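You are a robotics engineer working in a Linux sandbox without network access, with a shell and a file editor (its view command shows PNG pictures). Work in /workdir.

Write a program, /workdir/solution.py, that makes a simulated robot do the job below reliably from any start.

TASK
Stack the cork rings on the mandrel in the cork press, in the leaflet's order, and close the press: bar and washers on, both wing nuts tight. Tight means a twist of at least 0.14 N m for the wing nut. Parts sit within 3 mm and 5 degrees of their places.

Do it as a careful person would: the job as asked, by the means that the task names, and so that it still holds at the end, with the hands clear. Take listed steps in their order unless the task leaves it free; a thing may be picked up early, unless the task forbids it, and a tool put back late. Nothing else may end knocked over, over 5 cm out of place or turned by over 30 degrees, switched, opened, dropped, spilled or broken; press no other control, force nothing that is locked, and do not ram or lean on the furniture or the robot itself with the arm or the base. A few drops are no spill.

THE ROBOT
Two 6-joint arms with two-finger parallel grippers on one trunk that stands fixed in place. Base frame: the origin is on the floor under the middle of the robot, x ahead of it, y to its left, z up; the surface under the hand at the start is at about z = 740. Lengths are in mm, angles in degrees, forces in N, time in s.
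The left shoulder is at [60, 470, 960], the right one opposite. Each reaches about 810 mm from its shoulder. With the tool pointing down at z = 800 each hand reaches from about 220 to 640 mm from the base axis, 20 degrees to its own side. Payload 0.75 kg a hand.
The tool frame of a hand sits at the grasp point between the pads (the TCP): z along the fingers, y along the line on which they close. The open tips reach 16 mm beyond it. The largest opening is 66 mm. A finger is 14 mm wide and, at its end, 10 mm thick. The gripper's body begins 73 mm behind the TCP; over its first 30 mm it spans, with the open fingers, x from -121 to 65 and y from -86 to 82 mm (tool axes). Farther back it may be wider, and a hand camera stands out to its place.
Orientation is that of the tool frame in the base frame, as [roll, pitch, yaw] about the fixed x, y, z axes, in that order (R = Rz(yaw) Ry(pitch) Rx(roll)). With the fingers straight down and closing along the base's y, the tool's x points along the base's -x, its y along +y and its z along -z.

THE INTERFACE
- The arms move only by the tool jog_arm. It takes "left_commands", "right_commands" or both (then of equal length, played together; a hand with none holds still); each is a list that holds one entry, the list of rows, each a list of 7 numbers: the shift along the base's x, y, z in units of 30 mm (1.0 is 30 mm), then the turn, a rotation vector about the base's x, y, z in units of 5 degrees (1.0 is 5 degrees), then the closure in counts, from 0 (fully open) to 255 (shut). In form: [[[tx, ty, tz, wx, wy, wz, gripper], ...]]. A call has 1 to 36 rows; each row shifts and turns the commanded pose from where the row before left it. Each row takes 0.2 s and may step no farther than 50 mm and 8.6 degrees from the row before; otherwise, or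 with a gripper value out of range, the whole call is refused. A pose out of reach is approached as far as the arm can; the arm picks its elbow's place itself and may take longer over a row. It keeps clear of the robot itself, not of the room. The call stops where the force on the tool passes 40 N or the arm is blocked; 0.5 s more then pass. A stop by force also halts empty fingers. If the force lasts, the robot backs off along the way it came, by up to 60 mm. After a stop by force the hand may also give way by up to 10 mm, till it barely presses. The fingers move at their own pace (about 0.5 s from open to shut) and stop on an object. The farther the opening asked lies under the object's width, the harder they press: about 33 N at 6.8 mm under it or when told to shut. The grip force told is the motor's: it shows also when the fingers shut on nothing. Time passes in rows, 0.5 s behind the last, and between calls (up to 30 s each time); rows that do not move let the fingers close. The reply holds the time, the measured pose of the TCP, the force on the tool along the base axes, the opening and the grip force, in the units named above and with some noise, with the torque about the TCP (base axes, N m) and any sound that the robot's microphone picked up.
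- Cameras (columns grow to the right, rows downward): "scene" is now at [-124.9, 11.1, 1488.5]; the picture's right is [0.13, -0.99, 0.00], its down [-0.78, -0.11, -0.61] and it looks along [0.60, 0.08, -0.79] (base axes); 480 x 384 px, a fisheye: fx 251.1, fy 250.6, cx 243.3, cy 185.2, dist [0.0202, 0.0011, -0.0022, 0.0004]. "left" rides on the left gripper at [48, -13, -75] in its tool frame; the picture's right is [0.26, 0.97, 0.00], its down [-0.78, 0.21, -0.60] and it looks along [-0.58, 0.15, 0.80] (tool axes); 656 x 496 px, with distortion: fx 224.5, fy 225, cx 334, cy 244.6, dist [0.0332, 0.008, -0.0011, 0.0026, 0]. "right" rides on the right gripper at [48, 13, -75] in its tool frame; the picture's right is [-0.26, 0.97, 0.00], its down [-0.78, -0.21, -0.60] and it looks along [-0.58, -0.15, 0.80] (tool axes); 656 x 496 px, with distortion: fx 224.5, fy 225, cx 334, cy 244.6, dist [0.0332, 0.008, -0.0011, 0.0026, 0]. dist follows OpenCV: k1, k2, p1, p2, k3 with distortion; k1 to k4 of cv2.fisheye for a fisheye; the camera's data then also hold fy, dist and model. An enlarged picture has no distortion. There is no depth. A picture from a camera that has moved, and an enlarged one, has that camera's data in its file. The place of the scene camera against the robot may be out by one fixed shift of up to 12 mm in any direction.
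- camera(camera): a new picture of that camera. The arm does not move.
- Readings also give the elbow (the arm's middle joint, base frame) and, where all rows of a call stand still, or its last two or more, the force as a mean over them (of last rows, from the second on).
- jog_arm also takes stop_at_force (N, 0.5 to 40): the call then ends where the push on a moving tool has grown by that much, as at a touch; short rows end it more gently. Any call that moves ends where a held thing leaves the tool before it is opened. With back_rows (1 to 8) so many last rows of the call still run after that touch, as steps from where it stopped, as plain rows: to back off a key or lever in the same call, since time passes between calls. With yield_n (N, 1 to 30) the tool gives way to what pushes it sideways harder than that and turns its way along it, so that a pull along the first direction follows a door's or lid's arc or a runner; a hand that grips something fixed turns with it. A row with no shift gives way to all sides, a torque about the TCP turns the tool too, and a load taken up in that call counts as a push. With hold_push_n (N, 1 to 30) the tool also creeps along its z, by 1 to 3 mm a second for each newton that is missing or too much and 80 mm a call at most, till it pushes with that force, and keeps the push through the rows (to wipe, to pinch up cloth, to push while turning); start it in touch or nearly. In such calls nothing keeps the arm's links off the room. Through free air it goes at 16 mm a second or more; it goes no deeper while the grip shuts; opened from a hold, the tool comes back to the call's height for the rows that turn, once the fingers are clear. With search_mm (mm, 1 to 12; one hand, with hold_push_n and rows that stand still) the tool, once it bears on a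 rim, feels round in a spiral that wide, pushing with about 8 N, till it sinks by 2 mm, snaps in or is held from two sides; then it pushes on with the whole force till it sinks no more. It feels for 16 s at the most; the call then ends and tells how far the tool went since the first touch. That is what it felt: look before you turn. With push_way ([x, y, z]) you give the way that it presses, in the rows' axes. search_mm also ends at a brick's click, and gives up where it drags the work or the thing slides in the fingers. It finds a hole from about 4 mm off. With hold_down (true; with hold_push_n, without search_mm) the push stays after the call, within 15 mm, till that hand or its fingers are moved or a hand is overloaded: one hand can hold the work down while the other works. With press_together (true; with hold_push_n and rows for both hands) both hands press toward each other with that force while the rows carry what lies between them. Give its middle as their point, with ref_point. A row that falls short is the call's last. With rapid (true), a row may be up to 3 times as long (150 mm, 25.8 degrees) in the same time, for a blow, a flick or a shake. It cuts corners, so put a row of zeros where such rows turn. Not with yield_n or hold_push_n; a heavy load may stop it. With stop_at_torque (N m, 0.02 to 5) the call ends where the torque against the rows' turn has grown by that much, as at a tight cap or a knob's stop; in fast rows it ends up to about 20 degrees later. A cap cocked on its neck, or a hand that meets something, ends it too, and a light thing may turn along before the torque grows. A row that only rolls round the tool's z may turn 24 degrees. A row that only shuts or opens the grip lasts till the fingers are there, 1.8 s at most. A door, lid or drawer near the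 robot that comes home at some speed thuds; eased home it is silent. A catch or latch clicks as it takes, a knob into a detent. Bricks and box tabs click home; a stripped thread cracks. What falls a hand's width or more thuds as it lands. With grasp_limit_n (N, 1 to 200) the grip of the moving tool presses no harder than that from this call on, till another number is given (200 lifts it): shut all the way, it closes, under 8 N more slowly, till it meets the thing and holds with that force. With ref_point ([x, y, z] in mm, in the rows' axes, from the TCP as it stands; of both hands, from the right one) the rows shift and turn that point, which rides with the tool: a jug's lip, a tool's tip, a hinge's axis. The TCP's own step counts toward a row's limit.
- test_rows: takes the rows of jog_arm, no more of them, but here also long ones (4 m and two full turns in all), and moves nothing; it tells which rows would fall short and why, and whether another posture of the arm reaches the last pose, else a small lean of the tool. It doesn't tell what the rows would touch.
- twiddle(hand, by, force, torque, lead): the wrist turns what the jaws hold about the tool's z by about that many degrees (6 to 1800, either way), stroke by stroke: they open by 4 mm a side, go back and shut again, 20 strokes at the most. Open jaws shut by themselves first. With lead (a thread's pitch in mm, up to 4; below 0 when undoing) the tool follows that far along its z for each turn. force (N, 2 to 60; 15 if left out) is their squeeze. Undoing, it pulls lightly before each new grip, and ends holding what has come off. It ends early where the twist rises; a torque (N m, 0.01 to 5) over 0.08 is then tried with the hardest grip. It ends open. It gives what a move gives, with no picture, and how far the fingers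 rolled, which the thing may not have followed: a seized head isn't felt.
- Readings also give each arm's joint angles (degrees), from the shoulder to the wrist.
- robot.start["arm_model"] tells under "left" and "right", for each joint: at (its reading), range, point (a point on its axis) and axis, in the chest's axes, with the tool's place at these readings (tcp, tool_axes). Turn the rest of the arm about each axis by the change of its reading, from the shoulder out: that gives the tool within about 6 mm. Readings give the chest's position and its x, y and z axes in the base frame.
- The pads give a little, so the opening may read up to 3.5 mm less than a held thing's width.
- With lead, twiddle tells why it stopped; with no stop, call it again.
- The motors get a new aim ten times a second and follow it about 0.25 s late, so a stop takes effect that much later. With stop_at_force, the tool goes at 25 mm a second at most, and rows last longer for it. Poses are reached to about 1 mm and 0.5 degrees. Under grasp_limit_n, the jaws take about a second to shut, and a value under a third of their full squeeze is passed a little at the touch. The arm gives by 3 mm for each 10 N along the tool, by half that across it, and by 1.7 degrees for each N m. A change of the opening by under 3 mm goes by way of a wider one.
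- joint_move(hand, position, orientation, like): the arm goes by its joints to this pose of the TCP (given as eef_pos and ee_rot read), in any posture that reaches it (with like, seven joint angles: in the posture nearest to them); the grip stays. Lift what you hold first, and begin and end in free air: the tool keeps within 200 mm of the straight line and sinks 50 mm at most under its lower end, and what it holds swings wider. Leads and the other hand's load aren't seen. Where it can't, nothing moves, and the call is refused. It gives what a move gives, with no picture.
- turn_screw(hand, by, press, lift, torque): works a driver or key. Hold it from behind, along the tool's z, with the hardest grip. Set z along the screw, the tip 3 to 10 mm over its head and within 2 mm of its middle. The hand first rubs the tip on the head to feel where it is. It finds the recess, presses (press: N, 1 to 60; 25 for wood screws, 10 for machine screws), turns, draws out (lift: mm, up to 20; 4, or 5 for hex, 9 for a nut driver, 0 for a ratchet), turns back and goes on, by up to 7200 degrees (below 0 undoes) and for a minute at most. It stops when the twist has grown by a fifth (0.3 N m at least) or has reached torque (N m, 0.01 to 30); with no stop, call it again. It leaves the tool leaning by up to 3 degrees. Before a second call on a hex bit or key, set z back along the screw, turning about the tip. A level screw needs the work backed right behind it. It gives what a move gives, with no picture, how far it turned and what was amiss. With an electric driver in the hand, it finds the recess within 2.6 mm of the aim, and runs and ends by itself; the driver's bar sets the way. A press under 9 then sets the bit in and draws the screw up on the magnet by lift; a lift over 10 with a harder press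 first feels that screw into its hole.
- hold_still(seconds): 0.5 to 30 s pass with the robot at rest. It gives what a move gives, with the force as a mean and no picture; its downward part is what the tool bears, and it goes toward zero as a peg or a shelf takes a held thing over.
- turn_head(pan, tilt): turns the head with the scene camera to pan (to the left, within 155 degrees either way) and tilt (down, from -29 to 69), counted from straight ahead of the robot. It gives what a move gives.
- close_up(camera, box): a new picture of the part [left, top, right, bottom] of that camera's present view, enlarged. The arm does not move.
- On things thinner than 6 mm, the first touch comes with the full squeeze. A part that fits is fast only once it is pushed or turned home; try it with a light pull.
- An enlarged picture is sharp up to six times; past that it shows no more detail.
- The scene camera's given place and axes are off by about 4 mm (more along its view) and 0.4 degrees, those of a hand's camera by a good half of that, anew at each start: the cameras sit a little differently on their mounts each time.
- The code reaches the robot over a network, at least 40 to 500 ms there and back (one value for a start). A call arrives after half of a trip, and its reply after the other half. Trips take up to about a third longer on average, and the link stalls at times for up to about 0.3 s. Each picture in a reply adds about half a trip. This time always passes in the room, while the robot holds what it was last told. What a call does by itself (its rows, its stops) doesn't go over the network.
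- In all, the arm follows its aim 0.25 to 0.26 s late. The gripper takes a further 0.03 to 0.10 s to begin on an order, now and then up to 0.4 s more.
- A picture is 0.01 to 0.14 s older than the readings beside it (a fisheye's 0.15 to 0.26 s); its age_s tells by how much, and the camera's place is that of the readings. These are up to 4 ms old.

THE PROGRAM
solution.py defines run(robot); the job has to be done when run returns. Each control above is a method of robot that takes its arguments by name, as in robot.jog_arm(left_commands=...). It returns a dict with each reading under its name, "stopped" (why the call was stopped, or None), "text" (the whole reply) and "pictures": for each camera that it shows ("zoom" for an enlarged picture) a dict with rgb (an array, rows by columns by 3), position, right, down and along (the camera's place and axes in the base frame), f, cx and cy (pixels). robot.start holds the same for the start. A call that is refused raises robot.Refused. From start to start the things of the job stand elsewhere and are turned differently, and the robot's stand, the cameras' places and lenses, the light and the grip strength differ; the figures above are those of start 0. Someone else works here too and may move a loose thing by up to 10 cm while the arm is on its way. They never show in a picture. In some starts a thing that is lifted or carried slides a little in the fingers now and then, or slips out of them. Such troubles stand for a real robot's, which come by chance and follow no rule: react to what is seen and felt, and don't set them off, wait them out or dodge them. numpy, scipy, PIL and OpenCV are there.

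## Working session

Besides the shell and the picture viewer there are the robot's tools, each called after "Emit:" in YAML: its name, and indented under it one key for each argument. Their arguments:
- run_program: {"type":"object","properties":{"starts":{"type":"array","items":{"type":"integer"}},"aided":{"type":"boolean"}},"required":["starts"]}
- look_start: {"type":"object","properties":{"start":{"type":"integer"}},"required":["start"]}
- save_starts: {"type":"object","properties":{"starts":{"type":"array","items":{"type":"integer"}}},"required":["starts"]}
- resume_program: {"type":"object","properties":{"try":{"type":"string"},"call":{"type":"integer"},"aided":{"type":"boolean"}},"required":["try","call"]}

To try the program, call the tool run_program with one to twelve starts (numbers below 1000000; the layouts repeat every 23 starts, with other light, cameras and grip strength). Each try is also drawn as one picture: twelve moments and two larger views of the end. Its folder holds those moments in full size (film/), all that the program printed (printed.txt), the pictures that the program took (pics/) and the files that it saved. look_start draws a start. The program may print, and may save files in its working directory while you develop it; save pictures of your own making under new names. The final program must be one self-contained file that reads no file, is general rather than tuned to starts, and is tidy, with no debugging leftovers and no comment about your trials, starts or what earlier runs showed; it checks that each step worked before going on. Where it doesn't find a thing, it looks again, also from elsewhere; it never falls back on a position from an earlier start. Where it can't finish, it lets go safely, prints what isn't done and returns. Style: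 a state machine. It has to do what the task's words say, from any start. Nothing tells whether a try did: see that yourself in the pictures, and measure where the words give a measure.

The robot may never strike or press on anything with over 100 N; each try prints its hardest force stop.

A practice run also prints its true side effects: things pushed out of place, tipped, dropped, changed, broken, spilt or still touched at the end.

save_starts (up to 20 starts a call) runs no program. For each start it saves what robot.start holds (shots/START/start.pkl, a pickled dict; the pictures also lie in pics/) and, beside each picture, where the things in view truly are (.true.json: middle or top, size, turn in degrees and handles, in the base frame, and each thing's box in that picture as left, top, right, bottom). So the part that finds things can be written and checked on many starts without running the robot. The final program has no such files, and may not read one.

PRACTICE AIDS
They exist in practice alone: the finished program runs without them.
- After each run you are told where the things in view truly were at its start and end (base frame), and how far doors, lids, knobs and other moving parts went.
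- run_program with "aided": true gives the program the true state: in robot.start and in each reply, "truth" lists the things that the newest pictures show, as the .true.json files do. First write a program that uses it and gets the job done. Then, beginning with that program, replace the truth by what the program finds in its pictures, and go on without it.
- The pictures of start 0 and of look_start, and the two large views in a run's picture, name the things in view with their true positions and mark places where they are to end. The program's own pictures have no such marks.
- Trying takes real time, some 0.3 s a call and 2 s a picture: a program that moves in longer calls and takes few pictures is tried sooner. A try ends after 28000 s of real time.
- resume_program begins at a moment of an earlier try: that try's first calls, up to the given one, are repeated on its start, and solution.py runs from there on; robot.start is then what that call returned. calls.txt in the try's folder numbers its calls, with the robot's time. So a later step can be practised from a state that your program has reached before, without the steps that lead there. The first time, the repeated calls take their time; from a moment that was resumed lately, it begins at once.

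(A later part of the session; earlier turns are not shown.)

```bash
cd /workdir; ls; wc -l src/*.py
```

```text
__pycache__
dev
pics
runs
shots
solution.py
src
start0
   154 src/a_geometry.py
   181 src/b_shapes.py
   205 src/c_view.py
   398 src/d_survey.py
   185 src/e_kinematics.py
   384 src/f_arm.py
   543 src/g_plan.py
   205 src/h_hand.py
   571 src/i_job.py
  2826 total
```

```bash
cd /workdir; cat src/d_survey.py
```

```text
# ---------------------------------------------------------------------------------------------
# Finding the things in a plan of the table, pieced together from the scene camera's close-ups.
# ---------------------------------------------------------------------------------------------

PLAN_X, PLAN_Y, PLAN_PIXEL = (215, 890), (-735, 825), 0.625
COARSE = 3   # plan pixels to a pixel of the colour maps

# The logarithms of red, green and blue over those of the bare table.
TINT = {"burl": (-0.54, -0.89, -1.12), "red": (0.16, -0.86, -0.94), "plain": (0.28, 0.09, -0.27),
        "green": (-0.92, -0.24, -0.74), "board": (0.09, -0.29, -0.77)}
# The boards' sizes, and the turns in which they look alike in outline.
BOARDS = {"ring board": ((198, 240), (0, 90)), "parts board": ((198, 210), (0, 90, 180, 270))}
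BOOST = {"nut": 1.25}   # a nut's many faint edges keep its score low


def lacking(kinds, things):
    return list((Counter(kinds) - Counter(thing.kind for thing in things)).elements())


def make_plan(tiles):
    """One view straight down from the tiles' common eye."""
    eye = tiles[0].eye
    size = [round((high - low) / PLAN_PIXEL) for low, high in (PLAN_X, PLAN_Y)]
    plan = View(None, frame(eye, [[0, -1, 0], [-1, 0, 0], [0, 0, -1]]), [(eye[2] - TABLE) / PLAN_PIXEL] * 2,
                [(PLAN_Y[1] - eye[1]) / PLAN_PIXEL, (PLAN_X[1] - eye[0]) / PLAN_PIXEL])
    plan.rgb = np.zeros((*size, 3), np.uint8)

    def lens(view):
        return np.array([[view.focal[0], 0, view.centre[0]], [0, view.focal[1], view.centre[1]], [0, 0, 1]])

    for top in range(0, size[0], 200):
        strip = plan.rgb[top:top + 200]
        total = np.zeros((*strip.shape[:2], 4), np.float32)
        for tile in tiles:
            inside = np.pad(np.ones(np.subtract(tile.rgb.shape[:2], 4), np.uint8), 2)
            for solid in tile.blinds:
                cv2.fillConvexPoly(inside, cv2.convexHull(np.int32(tile.project(solid.corners))), 0)
            weight = cv2.distanceTransform(inside, cv2.DIST_L1, 3)[..., None] ** 3
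            mapping = lens(plan) @ plan.pose[:3, :3].T @ tile.pose[:3, :3] @ np.linalg.inv(lens(tile))
            mapping[1] -= top * mapping[2]
            total += cv2.warpPerspective(np.dstack([tile.rgb * weight, weight]), mapping, strip.shape[1::-1])
        strip[:] = total[..., :3] / (total[..., 3:] + 1e-6) + 0.5
    return plan


def blur(image, sigma):
    return cv2.GaussianBlur(image.astype(np.float32), (0, 0), sigma)


def peaks(response, count, radius, least):
    """The highest separate peaks of a map, as (column, row)."""
    response, found = response.copy(), []
    while len(found) < count and response.max() > least:
        found.append(cv2.minMaxLoc(response)[3])
        cv2.circle(response, found[-1], int(radius), -9, -1)
    return found


def attitudes(kind):
    """The ways in which a loose part may lie, in lots from the likeliest to the rarest."""
    def leaning(tilts, ways):
        return [rot(tilt * rot_z(way)[:, 0]) for tilt in tilts for way in ways]

    if kind == "nut":
        upright = [rot_z(yaw) for yaw in range(0, 180, 15)]
        return (upright, [rot_z(yaw) @ rot([tilt, 0, 0]) for tilt in (90, 117) for yaw in range(0, 360, 15)],
                [lean @ turn for lean in leaning([24], range(0, 360, 60)) for turn in upright[::2]])
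    if kind == "washer":
        return [np.eye(3)], leaning([15, 28, 40], range(0, 360, 40))
    return ([np.eye(3)], leaning([14, 28], range(0, 360, 45)),
            leaning([45], range(0, 360, 40)) + leaning([90], range(0, 180, 20)))


def best_match(view, kind, guesses, reach, sigma, solids, keep=3):
    """The thing that fits the view best, from the most promising of the guessed poses: (evidence, thing)."""
    shape, found = SHAPES[kind], []
    bottom = max(apply(pose, shape.solids[0].corners)[:, 2].min() for pose in guesses)
    solids = [solid for solid in solids if solid.high[2] > bottom + 3]
    widths = (8, 5, 3, 2, 1.5) if view.scale(guesses[0][:3, 3]) * shape.step > 4 else (4, 3, 2, 1.5)
    slid = sorted((slide(view, shape, pose, reach, solids) for pose in guesses), key=lambda s: -s[0])
    for _, pose in slid[:keep]:
        fit, pose = fit_pose([view], shape, pose, sigma, widths, solids)
        trust = 0.4 + 1.2 * fit.count / max(len(view.outline(shape, pose, border=-1e4)[0]), 1)
        if kind == "washer":
            trust = min(trust, 0.3 + 2 * abs(unit(pose[:3, 3] - view.eye) @ pose[:3, 2]))
        found.append((fit.evidence, Thing(kind, pose, fit.score * min(1, trust))))
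    return max(found, key=lambda f: f[0])


def recognise(view, kind, centre, reach, solids, depth=3):
    """Fit a small part near that centre, trying the rarer attitudes only if it fits badly."""
    evidence, best = -np.inf, None
    for rank, lot in enumerate(attitudes(kind)):
        lean = 8 if rank else 2
        match = best_match(view, kind, [frame(centre + 3 * bool(rank) * UP, axes) for axes in lot], reach,
                           [depth + 1, depth + 1, depth, lean, lean, 8], solids)
        if match[0] > evidence + 0.05 * abs(match[0]):
            evidence, best = match
        if best.score > (0.55 if kind == "nut" else 0.7):
            break
    return upright(best)


def upright(thing):
    """The same thing with its axis pointing up, if it is alike from both ends."""
    if thing.kind == "nut" or thing.pose[2, 2] >= 0:
        return thing
    return Thing(thing.kind, thing.pose @ frame(axes=rot_y(180)), thing.score)


def rested(thing, eye, solids, farther=12, nearer=30):
    """The thing moved along the line of sight, by so much at most, till it just lies on what is under it."""
    ray = unit(thing.place - eye)
    under = [s for s in solids if s.high[2] < max(TABLE + 25, thing.place[2] + 4)
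             and span(s.middle, thing.place) < s.radius + 90]
    for along in np.arange(farther, -nearer, -0.5):
        moved = Thing(thing.kind, shifted(thing.pose, along * ray), thing.score)
        if all(own.low[2] > TABLE and all(own.gap(s) > -0.8 for s in under) for own in moved.solids):
            return moved
    return thing


class Survey:
    """What a plan of the table shows."""

    def __init__(self, plan, phantoms=(), outline=None, known=()):
        """With the table's outline and some known things, a plan of a small part of it will do."""
        self.plan, self.phantoms, self.doubts, self.least = plan, phantoms, [], 0.55 * bool(known)
        self.colour = np.log(self.shrunk(plan.rgb) + np.float32(4))
        self.busy = self.shrunk(np.einsum("ijk,ijk->ij", plan.grain, plan.grain))
        if outline is None:
            self.ground, corners = self.bare_table()
            outline = self.point(corners, TABLE)
        self.outline = outline
        self.table = cv2.fillConvexPoly(np.zeros(self.busy.shape, np.uint8), np.int32(self.cells(outline).round()), 1)
        if known:
            self.table &= cv2.erode(np.uint8(self.shrunk(plan.rgb).any(2)), np.ones((5, 5)))
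            bare = self.colour[self.table & ~self.covered(solids_of(known), 3) > 0]
            self.ground = np.median(bare, 0) if len(bare) else np.zeros(3)
        red, green, blue = np.moveaxis(self.colour - self.ground, 2, 0)
        self.pale_wood = (green > 0.13) & (red - blue > 0.08)

    @staticmethod
    def shrunk(image):
        return cv2.resize(image, None, fx=1 / COARSE, fy=1 / COARSE, interpolation=cv2.INTER_AREA)

    def point(self, cell, z):
        return self.plan.hit((np.asarray(cell) + 0.5) * COARSE - 0.5, z)

    def cells(self, points):
        return (self.plan.project(points) + 0.5) / COARSE - 0.5

    def bare_table(self):
        """The colour that the bare table would have at each cell, and the cells at its corners."""
        rows, columns = self.colour.shape[:2]
        v, u = np.float32(np.mgrid[-1:1:rows * 1j, -1:1:columns * 1j])
        terms = np.stack([u ** i * v ** j for i in range(5) for j in range(3) if i + j < 5], -1)
        middle = self.colour[rows // 2:3 * rows // 4, columns // 5:4 * columns // 5].reshape(-1, 3)
        warmth = middle[:, 0] - middle[:, 2]
        self.ground = mean = np.median(middle[warmth < np.quantile(warmth, 0.4)], 0)
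        plain = blur(self.busy, 6) < np.quantile(blur(self.busy, 6)[self.colour[..., 1] > mean[1] - 1], 0.6)
        for hue, brightness in ((0.06, 0.15), (0.05, 0.12), (0.05, 0.1), (0.04, 0.1), (0.04, 0.1)):
            bare = plain & (self.likeness((0, 0, 0), hue, brightness) > 0.3)
            known = terms[bare][::5]
            self.ground = mean + terms @ np.linalg.solve(known.T @ known + 5 * np.eye(terms.shape[-1], dtype="f"),
                                                         known.T @ (self.colour[bare][::5] - mean))
        bare = cv2.morphologyEx(np.uint8(self.likeness((0, 0, 0), 0.07, 0.25) > 0.3), cv2.MORPH_OPEN, np.ones((7, 7)))
        return self.ground, self.largest_hull(bare)

    @staticmethod
    def largest_hull(mask):
        contours = cv2.findContours(mask, cv2.RETR_EXTERNAL, cv2.CHAIN_APPROX_SIMPLE)[0]
        return cv2.convexHull(max(contours, key=cv2.contourArea))[:, 0] if contours else np.zeros((1, 2), np.int32)

    def likeness(self, tint, hue=0.1, brightness=0.25):
        miss = self.colour - np.minimum(self.ground + np.float32(tint), np.log(np.float32(255)))
        level = miss.mean(2)
        return np.exp(-0.5 * (((miss - level[..., None]) ** 2).sum(2) / hue ** 2 + (level / brightness) ** 2))

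    def covered(self, solids, grow=1):
        mask = np.zeros(self.table.shape, np.uint8)
        for solid in solids:
            cv2.fillConvexPoly(mask, cv2.convexHull(np.int32(np.round(self.cells(solid.corners)))), 1)
        return cv2.dilate(mask, np.ones((2 * grow + 1,) * 2)) > 0

    def patches(self, mask, size, z, count, open_ended=False):
        """The poses of the rectangles of that size which the mask fills best; it may go on beyond their far side."""
        mask = cv2.resize(mask.astype(np.float32), None, fx=0.5, fy=0.5, interpolation=cv2.INTER_AREA)
        cell = 2 * COARSE * PLAN_PIXEL
        half = int(np.hypot(*size) / 2 / cell) + 6
        grid = -cell * np.moveaxis(np.mgrid[-half:half + 1, -half:half + 1], 0, -1)
        best, turn = np.zeros_like(mask), np.zeros_like(mask)
        for yaw in range(-45, 46, 2) if open_ended else range(-90, 90, 3):
            local = grid @ rot_z(yaw)[:2, :2]
            outside = (np.abs(local) - np.divide(size, 2)).max(-1)
            core, rim = outside < 0, (outside > 3) & (outside < 15) & ~(open_ended & (local[..., 0] > size[0] / 2))
            kernel = np.float32(core / core.sum() - 0.7 * rim / rim.sum())
            response = cv2.filter2D(mask, -1, kernel, borderType=cv2.BORDER_CONSTANT)
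            turn[response > best], best = yaw, np.maximum(best, response)
        return [frame(self.point((2 * u + 0.5, 2 * v + 0.5), z), rot_z(turn[v, u]))
                for u, v in peaks(best, count, 12, 0.25 if open_ended else 0.1)]

    def farther(self, pose, distance):
        return shifted(pose, distance * unit(pose[:3, 3] - self.plan.eye))

    def fixture(self, kind, mask, size, top, turns):
        guesses = [patch @ frame(-top * UP, rot_z(turn))
                   for patch in self.patches(mask, size, TABLE + top, 2) for turn in turns]
        thing = Thing(kind, np.eye(4), 0.0)
        for keep in (4, 3)[:len(guesses)]:
            thing = best_match(self.plan, kind, guesses, 15, [8, 8, 6, 0.5, 0.5, 3], (), keep)[1]
            guesses = [self.farther(thing.pose, distance) for distance in (-14, -7, 0, 7, 14)]
        return thing

    def board(self, kind, free):
        size, turns = BOARDS[kind]
        return self.fixture(kind, (self.likeness(TINT["board"], 0.13, 0.25) > 0.25) & free, size, 8, turns)

    def revisit(self, fixture, solids):
        """A known fixture where it now stands: a board may have been moved."""
        if fixture.kind not in BOARDS:
            return fixture
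        fit, _ = fit_pose([self.plan], fixture.shape, fixture.pose, [1, 1, 0, 0, 0, 0.3], (3, 2, 1.5), solids)
        if fit.score > 0.45:
            return fixture
        found = self.board(fixture.kind, self.table)
        foot = self.plan.hit(self.plan.project(found.place), TABLE)
        return Thing(found.kind, frame(foot, rot_z(heading(found.pose[:3, 0])))) if found.score > 0.5 else fixture

    def leaflet(self):
        """The leaflet, from the lowest strip of the one large bright sheet."""
        sheet = np.clip((self.colour - self.ground)[..., :2].mean(2) / 0.15 - 0.3, 0, 1) * self.table
        return [Thing("leaflet", strip @ frame([-30, 0, -4]))
                for strip in self.patches(sheet, (70, 436), TABLE + 4, 1, True)]

    def fixtures(self):
        """The press, the boards and the leaflet. Their known sizes also set the camera's height and tilt."""
        leaflet = self.leaflet()
        free = self.table & ~self.covered(solids_of(leaflet), 3)
        things = [self.fixture("press", self.pale_wood & free, (64, 160), BLOCK_TOP - 2, (0,)),
                  *(self.board(kind, free) for kind in BOARDS)]
        things = [thing for thing in things if thing.score > 0.3]
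        eye = self.plan.eye.copy()

        def camera(x):
            return nudged(self.plan.pose, np.r_[0, 0, x[:3], 0])

        def level(thing, x):
            foot = eye + (thing.place - eye) * (TABLE - eye[2]) / (thing.place[2] - eye[2])
            return frame(foot + [*x[:2], 0], rot_z(heading(thing.pose[:3, 0]) + x[2]))

        def place(x):
            back = self.plan.pose @ inverse(camera(x))
            return [back @ level(thing, x[3 * k + 3:]) for k, thing in enumerate(things)]

        if things:
            x = snap([(self.plan, thing.shape) for thing in things], place,
                     [10, 0.5, 0.5] + [15, 15, 1] * len(things), (4, 3, 2, 1.5, 1.5)).x
            things = [Thing(thing.kind, level(thing, x[3 * k + 3:]), thing.score) for k, thing in enumerate(things)]
            self.plan.pose = camera(x)
        return things + self.leaflet()

    def floor(self, cell, known):
        """The height of the table, or of a board, at that cell."""
        point = self.point(cell, TABLE + 6)
        return TABLE + 8 * any(thing.kind in BOARDS and thing.solids[0].holds(point) for thing in known)

    def in_front(self, known):
        """The solids that may hide a part or pass for one: all but the boards and their low pegs."""
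        return [s for thing in known for s in thing.solids if thing.kind not in BOARDS or s.high[2] > TABLE + 25]

    def bar(self, known):
        tall = self.in_front(known)
        wood = self.pale_wood & self.table & ~self.covered(tall, 2)
        finds = []
        for patch in self.patches(wood, (32, 156), TABLE + 16, 2):
            for lean, tilts in ((1, [(0, 0)]), (6, [(p, r) for p in (-7, 0, 7) for r in (-20, 0, 20, 90)])):
                guesses = [self.farther(patch @ frame([0, 0, -5], rot([*tilt, yaw])), distance)
                           for tilt in tilts for yaw in (-2, 0, 2) for distance in (-5, 5)]
                evidence, bar = best_match(self.plan, "bar", guesses, 12, [5, 5, 4, lean, lean, 4], tall, 2 + lean)
                finds.append((evidence * (1.05 if lean == 1 else 1), bar))
        if not finds:
            return []
        bar = max(finds, key=lambda f: f[0])[1]
        return [rested(upright(bar), self.plan.eye, solids_of(known))] if bar.score > 0.35 else []

    def rings(self, known, wanted):
        tall = self.in_front(known)
        free = self.table & ~self.covered(tall)
        likeness = {kind: self.likeness(TINT[kind], 0.13 if kind in ("red", "green") else 0.09, 0.3) for kind in RINGS}
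        likeness["plain"] *= likeness["plain"] > self.likeness(TINT["board"], 0.09, 0.3)
        found = []
        for kind in (kind for kind in RINGS if wanted.count(kind)):
            blob = blur(likeness[kind] * free, 4) - blur(likeness[kind] * free, 12)
            for cell in peaks(blob, wanted.count(kind) + 4, 9, max(0.03, 0.2 * blob.max())):
                centre = self.point(cell, self.floor(cell, known) + HEIGHT[kind] * 0.8) - 0.3 * HEIGHT[kind] * UP
                if len(self.choose(found, (), [kind] * wanted.count(kind), 0.6)) == wanted.count(kind):
                    break
                ring = recognise(self.plan, kind, centre, 10, tall)
                face = self.cells(apply(ring.pose, circle(10, HEIGHT[kind] / 2 * UP, 24)[:, 0]))
                share = np.quantile(View.sample(likeness[kind], face), 0.75)
                found.append(Thing(kind, ring.pose, ring.score * min(1, 0.4 + 2 * share)))
        return self.choose(found, known, wanted, 0.38)

    def unexplained(self, known):
        """The strength of the edges on the table that the known things don't account for."""
        explained = np.uint8(self.covered(self.in_front(known), 2) | (cv2.erode(self.table, np.ones((7, 7))) == 0))
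        for board in (thing for thing in known if thing.kind in BOARDS):
            for cell in self.cells(apply(board.pose, self.plan.outline(board.shape, board.pose)[0])):
                cv2.circle(explained, tuple(map(int, np.round(cell))), 2, 1, -1)
        return self.busy * (explained == 0)

    def fittings(self, known, wanted):
        """Washers and nuts: sought wherever there are round edges, or any that aren't explained."""
        x, y = np.meshgrid(*[np.arange(-23, 24) * PLAN_PIXEL] * 2)
        rims = sum(np.exp(-((np.hypot(x, y) - radius) / 0.7) ** 2) for radius in (4.6, 11.8))
        kernels = [np.float32(wave(2 * np.arctan2(y, x)) * rims / rims.sum()) for wave in (np.cos, np.sin)]
        rounds = sum(cv2.filter2D(self.plan.grain[..., k], -1, kernel) for k, kernel in enumerate(kernels))
        rounds = self.shrunk(cv2.dilate(rounds, np.ones((3, 3)))) * self.table
        rounds[self.covered(solids_of(t for t in known if t.kind not in FIXTURES[:3]))] = 0
        found = []
        for cell in peaks(rounds, 6, 9, 0.08) + peaks(blur(self.unexplained(known), 4), 12, 9, 0.012):
            if any(thing.score > 0.6 and span(self.point(cell, thing.place[2]), thing.place) < 18 for thing in found):
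                continue
            sure = [thing.kind for thing in self.choose(found, (), wanted, 0.7)]
            for kind in (kind for kind in ("washer", "nut") if sure.count(kind) < wanted.count(kind)):
                centre = self.point(cell, self.floor(cell, known) + HEIGHT[kind] * 0.8) - 0.3 * HEIGHT[kind] * UP
                thing = recognise(self.plan, kind, centre, 12, self.in_front(known))
                found.append(Thing(kind, thing.pose, thing.score * BOOST.get(kind, 1)))
                if found[-1].score > 0.7:
                    break
        self.doubts += [thing.place for thing in sorted(found, key=lambda t: -t.score) if 0.3 < thing.score <= 0.5]
        return self.choose(found, known, wanted, 0.5)

    def disproved(self, part):
        """Whether a find repeats one that turned out false; a clear one gets a second chance."""
        return sum(t.kind == part.kind and span(t.place, part.place) < 6 for t in self.phantoms) > (part.score > 0.7)

    def choose(self, found, known, wanted, least):
        """The best of the finds that don't overlap, and of each kind no more than are wanted."""
        chosen, taken = [], [solid for solid in self.in_front(known) if solid.high[2] > TABLE + 5]
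        for thing in sorted(found, key=lambda t: -t.score):
            room = sum(t.kind == thing.kind for t in chosen) < wanted.count(thing.kind)
            free = all(own.gap(solid) > -3.5 for solid in taken for own in thing.solids)
            if room and free and thing.score > max(least, self.least):
                part = rested(thing, self.plan.eye, solids_of(known))
                if not self.disproved(part) and all(span(part.place, other.place) > 18 for other in chosen):
                    chosen.append(part)
        return chosen

    def mandrel(self, known):
        for board in (thing for thing in known if thing.kind == "parts board"):
            pose = frame(apply(board.pose, STAND + HEIGHT["mandrel"] / 2 * UP))
            sigma = [0.7, 0.7, 0.3, 0.7, 0.7, 0]
            fit, pose = fit_pose([self.plan], SHAPES["mandrel"], pose, sigma, solids=board.solids)
            if fit.score > 0.25:
                return [Thing("mandrel", pose, fit.score)]
        return []

    def fallen_mandrel(self, known):
        patches = self.patches(self.unexplained(known) > 0.05, (9, 176), TABLE + ROD, 4)
        guesses = [patch @ frame(axes=rot([90, 0, 0]) @ rot_y(yaw)) for patch in patches for yaw in (-1.5, 1.5)]
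        if not guesses:
            return []
        rod = best_match(self.plan, "mandrel", guesses, 12, [5, 5, 3, 3, 3, 3], self.in_front(known))[1]
        return [rested(rod, self.plan.eye, solids_of(known))] if rod.score > 0.45 else []

    def strays(self, known, wanted):
        """Small parts that have fallen on the press's block, or on the bar in the press."""
        solids, found = solids_of(known), []
        ledges = [thing.pose @ frame([x, y, BLOCK_TOP]) for thing in known if thing.kind == "press"
                  for x in (-20, 0, 20) for y in range(-70, 71, 20)]
        ledges += [thing.pose @ frame([0, y, HEIGHT["bar"] / 2]) for thing in known
                   if thing.kind == "bar" and thing.place[2] > TABLE + 100 for y in range(-70, 71, 20)]
        for ledge, kind in product(ledges, sorted(set(wanted) - {"mandrel", "bar"})):
            centre = apply(ledge, HEIGHT[kind] / 2 * UP)
            pixel = self.plan.project(centre)
            if (self.plan.margin(pixel) > 0 and View.sample(self.plan.rgb, pixel).any()
                    and not any(solid.hides(self.plan.eye, centre[None])[0] for solid in solids)):
                thing = recognise(self.plan, kind, centre, 12, solids)
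                new = all(np.linalg.norm(np.cross(other.place - self.plan.eye, unit(thing.place - self.plan.eye))) > 10
                          for other in known if other.kind == kind)
                if new and abs(min(solid.low[2] for solid in thing.solids) - ledge[2, 3]) < 7:
                    found.append(Thing(kind, thing.pose, thing.score * BOOST.get(kind, 1)))
        return self.choose(found, known, wanted, 0.6)

    def parts(self, known, wanted, dropped=False):
        """The loose parts of the wanted kinds, one entry of wanted for each; dropped ones may lie on the press."""
        found = self.mandrel(known) if "mandrel" in wanted else []
        found += self.bar(known + found) if "bar" in wanted else []
        found += self.rings(known + found, wanted)
        if "mandrel" in wanted and all(thing.kind != "mandrel" for thing in found):
            found += self.fallen_mandrel(known + found)
        found += self.fittings(known + found, wanted)
        found += self.strays(known + found, lacking(wanted, found)) if dropped else []
        return [part for part in found if not self.disproved(part)]
```

```bash
cd /workdir; cat src/c_view.py | sed -n 1,90p; grep -n "STAND" src/*.py; cat dev/hooks.py; cat dev/x5.py; cat dev/mk.sh
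```

```text
# ---------------------------------------------------------------------------------------------
# Pictures, and fitting shapes to their edges.
# ---------------------------------------------------------------------------------------------

class View:
    """A picture with its camera's pose (x right, y down, z along) and lens."""

    def __init__(self, rgb, pose, focal, centre, distortion=None, fisheye=False):
        self.rgb, self.pose = rgb, pose
        self.focal, self.centre = np.asarray(focal, float), np.asarray(centre, float)
        self.distortion, self.fisheye = distortion, fisheye
        self.blinds = []

    @classmethod
    def of(cls, picture):
        u, _, v = np.linalg.svd(np.array([picture["right"], picture["down"], picture["along"]]).T)
        return cls(np.ascontiguousarray(picture["rgb"], np.uint8), frame(picture["position"], u @ v),
                   (picture["f"], picture.get("fy", picture["f"])), (picture["cx"], picture["cy"]),
                   picture.get("dist"), picture.get("model") == "fisheye")

    @property
    def eye(self):
        return self.pose[:3, 3]

    def pixel(self, local):
        """The pixels of points given in the camera's frame."""
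        xy = np.clip(local[..., :2] / np.maximum(local[..., 2:], 1e-3), -30, 30)
        if self.distortion is not None:
            k, r2 = self.distortion, (xy * xy).sum(-1, keepdims=True)
            if self.fisheye:
                r = np.sqrt(r2) + 1e-9
                t = np.arctan(r)
                xy = xy / r * t * np.polyval([k[3], k[2], k[1], k[0], 1], t * t)
            else:
                r2, a, b = np.minimum(r2, 4), xy[..., :1], xy[..., 1:]
                xy = xy * (1 + k[0] * r2 + k[1] * r2 ** 2) + (r2 < 4) * np.concatenate(
                    [2 * k[2] * a * b + k[3] * (r2 + 2 * a * a), k[2] * (r2 + 2 * b * b) + 2 * k[3] * a * b], -1)
        return xy * self.focal + self.centre

    def project(self, points):
        return self.pixel((np.asarray(points, float) - self.eye) @ self.pose[:3, :3])

    def ray(self, pixels):
        pixels = np.asarray(pixels, float)
        local = np.concatenate([(pixels - self.centre) / self.focal, np.ones_like(pixels[..., :1])], -1)
        for _ in range(0 if self.distortion is None else 25):
            local[..., :2] += 0.7 * (pixels - self.pixel(local)) / self.focal
        return unit(local) @ self.pose[:3, :3].T

    def hit(self, pixels, z):
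        """Where the rays of these pixels meet the level z."""
        ray = self.ray(pixels)
        return self.eye + ray * (z - self.eye[2]) / ray[..., 2:]

    def scale(self, point):
        """Pixels to a millimetre at that point."""
        return self.focal[0] / max((point - self.eye) @ self.pose[:3, 2], 10)

    def margin(self, pixels):
        rows, columns = self.rgb.shape[:2]
        return np.minimum(pixels, np.array([columns - 1, rows - 1]) - pixels).min(-1)

    def shows(self, point, radius, solids):
        """Whether the picture holds the table round that point, with nothing standing in front of it."""
        around = point + circle(radius, 0 * UP, 8)[:, 0]
        return (self.margin(self.project(around)).min() > 0 and np.linalg.norm(point - self.eye) < 380
                and not any(solid.hides(self.eye, around).any() for solid in self.blinds)
                and not any(solid.hides(self.eye, point[None])[0] and not solid.holds(point) for solid in solids))

    @staticmethod
    def sample(image, pixels):
        grid = np.atleast_2d(pixels).astype(np.float32).reshape(-1, np.atleast_2d(pixels).shape[-2], 2)
        values = cv2.remap(image, grid, None, cv2.INTER_LINEAR, borderMode=cv2.BORDER_REPLICATE)
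        return values.reshape(np.shape(pixels)[:-1] + image.shape[2:])

    @cached_property
    def tone(self):
        tone = cv2.LUT(self.rgb, np.log(np.arange(256, dtype=np.float32) + 25))
        return cv2.GaussianBlur(tone, (0, 0), 0.7, dst=tone)

    @cached_property
    def grain(self):
        """The edges' strength and direction, as a vector at twice their normal's angle."""
        grain = np.zeros((*self.rgb.shape[:2], 2), np.float32)
        for top in range(0, len(grain), 128):
            start = max(top - 1, 0)
            gx, gy = (cv2.Sobel(self.tone[start:top + 129], cv2.CV_32F, k, 1 - k, scale=1 / 8)[top - start:][:128]
                      for k in (1, 0))
            xx, xy, yy = (np.einsum("ijk,ijk->ij", a, b) / 3 for a, b in ((gx, gx), (gx, gy), (gy, gy)))
            grain[top:top + 128] = np.dstack([xx - yy, 2 * xy]) / (xx + yy + 0.02 * np.sqrt(xx + yy) + 1e-9)[..., None]
src/b_shapes.py:83:STAND = np.array([66.8, -70.5, 8.0])              # the mandrel's foot in the parts board's frame
src/b_shapes.py:131:    shape = Shape(4).box((-97.5, 97.5), (-105, 105), (0, 8)).cylinder(12.9, (8, 35), *STAND[:2])
src/d_survey.py:353:            pose = frame(apply(board.pose, STAND + HEIGHT["mandrel"] / 2 * UP))
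src/g_plan.py:389:        stand = apply(board.pose, STAND)


# ===== dev hooks =====
import pickle, os, time, resource, glob, traceback
np.set_printoptions(precision=2, suppress=True, linewidth=220)
T0 = time.time()
class Tap:
    def __init__(self, robot, n=0): self._r, self.n, self.t, self.last = robot, n, 0, None
    def __getattr__(self, name):
        f = getattr(self._r, name)
        if name in ('start', 'Refused'): return f
        def call(**kw):
            if time.time() - T0 > CUR.get('limit', 2700): raise SystemError('time limit')
            self.n += 1; r = f(**kw); self.t = r.get('t', self.t); self.last = r
            extra = {k: v for k, v in r.items() if k not in ('t', 'text', 'pictures', 'truth') and not k.startswith(('left', 'right', 'chest', 'head')) and 'times;' not in k and k != 'taken' and 'so far' not in k and v is not None}
            extra.update({l: '' for l in r['text'].splitlines() if l.split(':')[0] not in r and not l.startswith(('picture', 'Picture'))} if not r.get('pictures') else {})
            if extra: log('   !', name, str(extra)[:300])
            if CUR.get('trace') and name == 'jog_arm':
                s = CUR['trace']; rows = np.array(kw[s + '_commands'][0]) if s + '_commands' in kw else np.zeros((1, 7))
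                log('      >', len(rows), rows.sum(0)[:6] * [30, 30, 30, 5, 5, 5], '->', np.array(r[s + '_eef_pos']), np.array(r[s + '_joint angles'])[[0, 1, 3, 4, 5, 6]])
            return r
        return call
CUR = {}
def log(*a):
    r = CUR.get('robot')
    with open('log.txt', 'a') as f: print(f'[{r.n if r else 0} {r.t if r else 0:.0f}s]', *[round(float(x), 2) if isinstance(x, (float, np.floating)) else x for x in a], file=f)
def save(job, tag):
    if not isinstance(tag, str):
        if tag.name not in ('CHOOSE', 'TIGHTEN', 'SWEEP', 'FINISH'): return
        tag = tag.name
    class P(pickle.Pickler):
        def persistent_id(self, o):
            if o is job.robot: return 'robot'
            if isinstance(o, Trouble): return 'None'
            if isinstance(o, type) and globals().get(o.__name__) is o: return o.__name__
            if isinstance(o, np.ndarray) and o.ndim == 3 and o.dtype == np.uint8: return 'img%d,%d' % o.shape[:2]
    os.makedirs('ck', exist_ok=True)
    with open(f'ck/{job.robot.n:04d}_{tag}.pkl', 'wb') as f: P(f).dump(job)
def load(robot, path):
    path = sorted(glob.glob('/workdir/runs/' + path))[-1]
    c = CUR['robot'] = Tap(robot, int(os.path.basename(path)[:4]))
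    class U(pickle.Unpickler):
        def persistent_load(self, k): return c if k == 'robot' else None if k == 'None' else np.zeros((*eval(k[3:]), 3), np.uint8) if k.startswith('img') else globals()[k]
    job = U(open(path, 'rb')).load()
    for a in job.arms:
        if f'{a.side}_opening' in robot.start: a.read(robot.start)
    return job
def shot(view, things, tag, gamma=0.8):
    im = (255 * (view.rgb / 255.) ** gamma).astype(np.uint8)
    for i, t in enumerate(things):
        if t is None: continue
        for u in view.outline(t.shape, t.pose, solids_of([x for x in things if x is not None], t))[1]: cv2.circle(im, tuple(np.round(u * 8).astype(int)), 6, ((0,255,255),(255,0,255),(0,255,0))[i % 3], -1, cv2.LINE_AA, 3)
    os.makedirs('ov', exist_ok=True); cv2.imwrite(f'ov/{CUR["robot"].n:04d}_{tag.replace(" ", "")}.jpg', im[..., ::-1])
def record(arm, start, postures, lead, touch):
    with open('leads.txt', 'a') as f: print(CUR['robot'].n, SIDES[arm.side], int(touch), *np.round(np.r_[start, postures[-1], arm.q, lead, wrap(solve(arm.side, arm.aim) - arm.q), arm.calibration.weight_torques(arm.q), arm.bearing], 2), file=f)
def run(robot):
    CUR['limit'] = 3700
    robot = CUR['robot'] = Tap(robot); job = Job(robot)
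    try: job.run()
    except Exception: log(traceback.format_exc()); print('CRASH')
    log('END', len(job.bench.placed), job.done, 'real', time.time() - T0, 'cpu', time.process_time(), 'mem', resource.getrusage(resource.RUSAGE_SELF).ru_maxrss)
#!/bin/bash
# usage: mk.sh main.py
cat /workdir/src/[a-y]_*.py "$@" > /workdir/solution.py; python3 -m py_compile /workdir/solution.py && wc -l /workdir/solution.py
```

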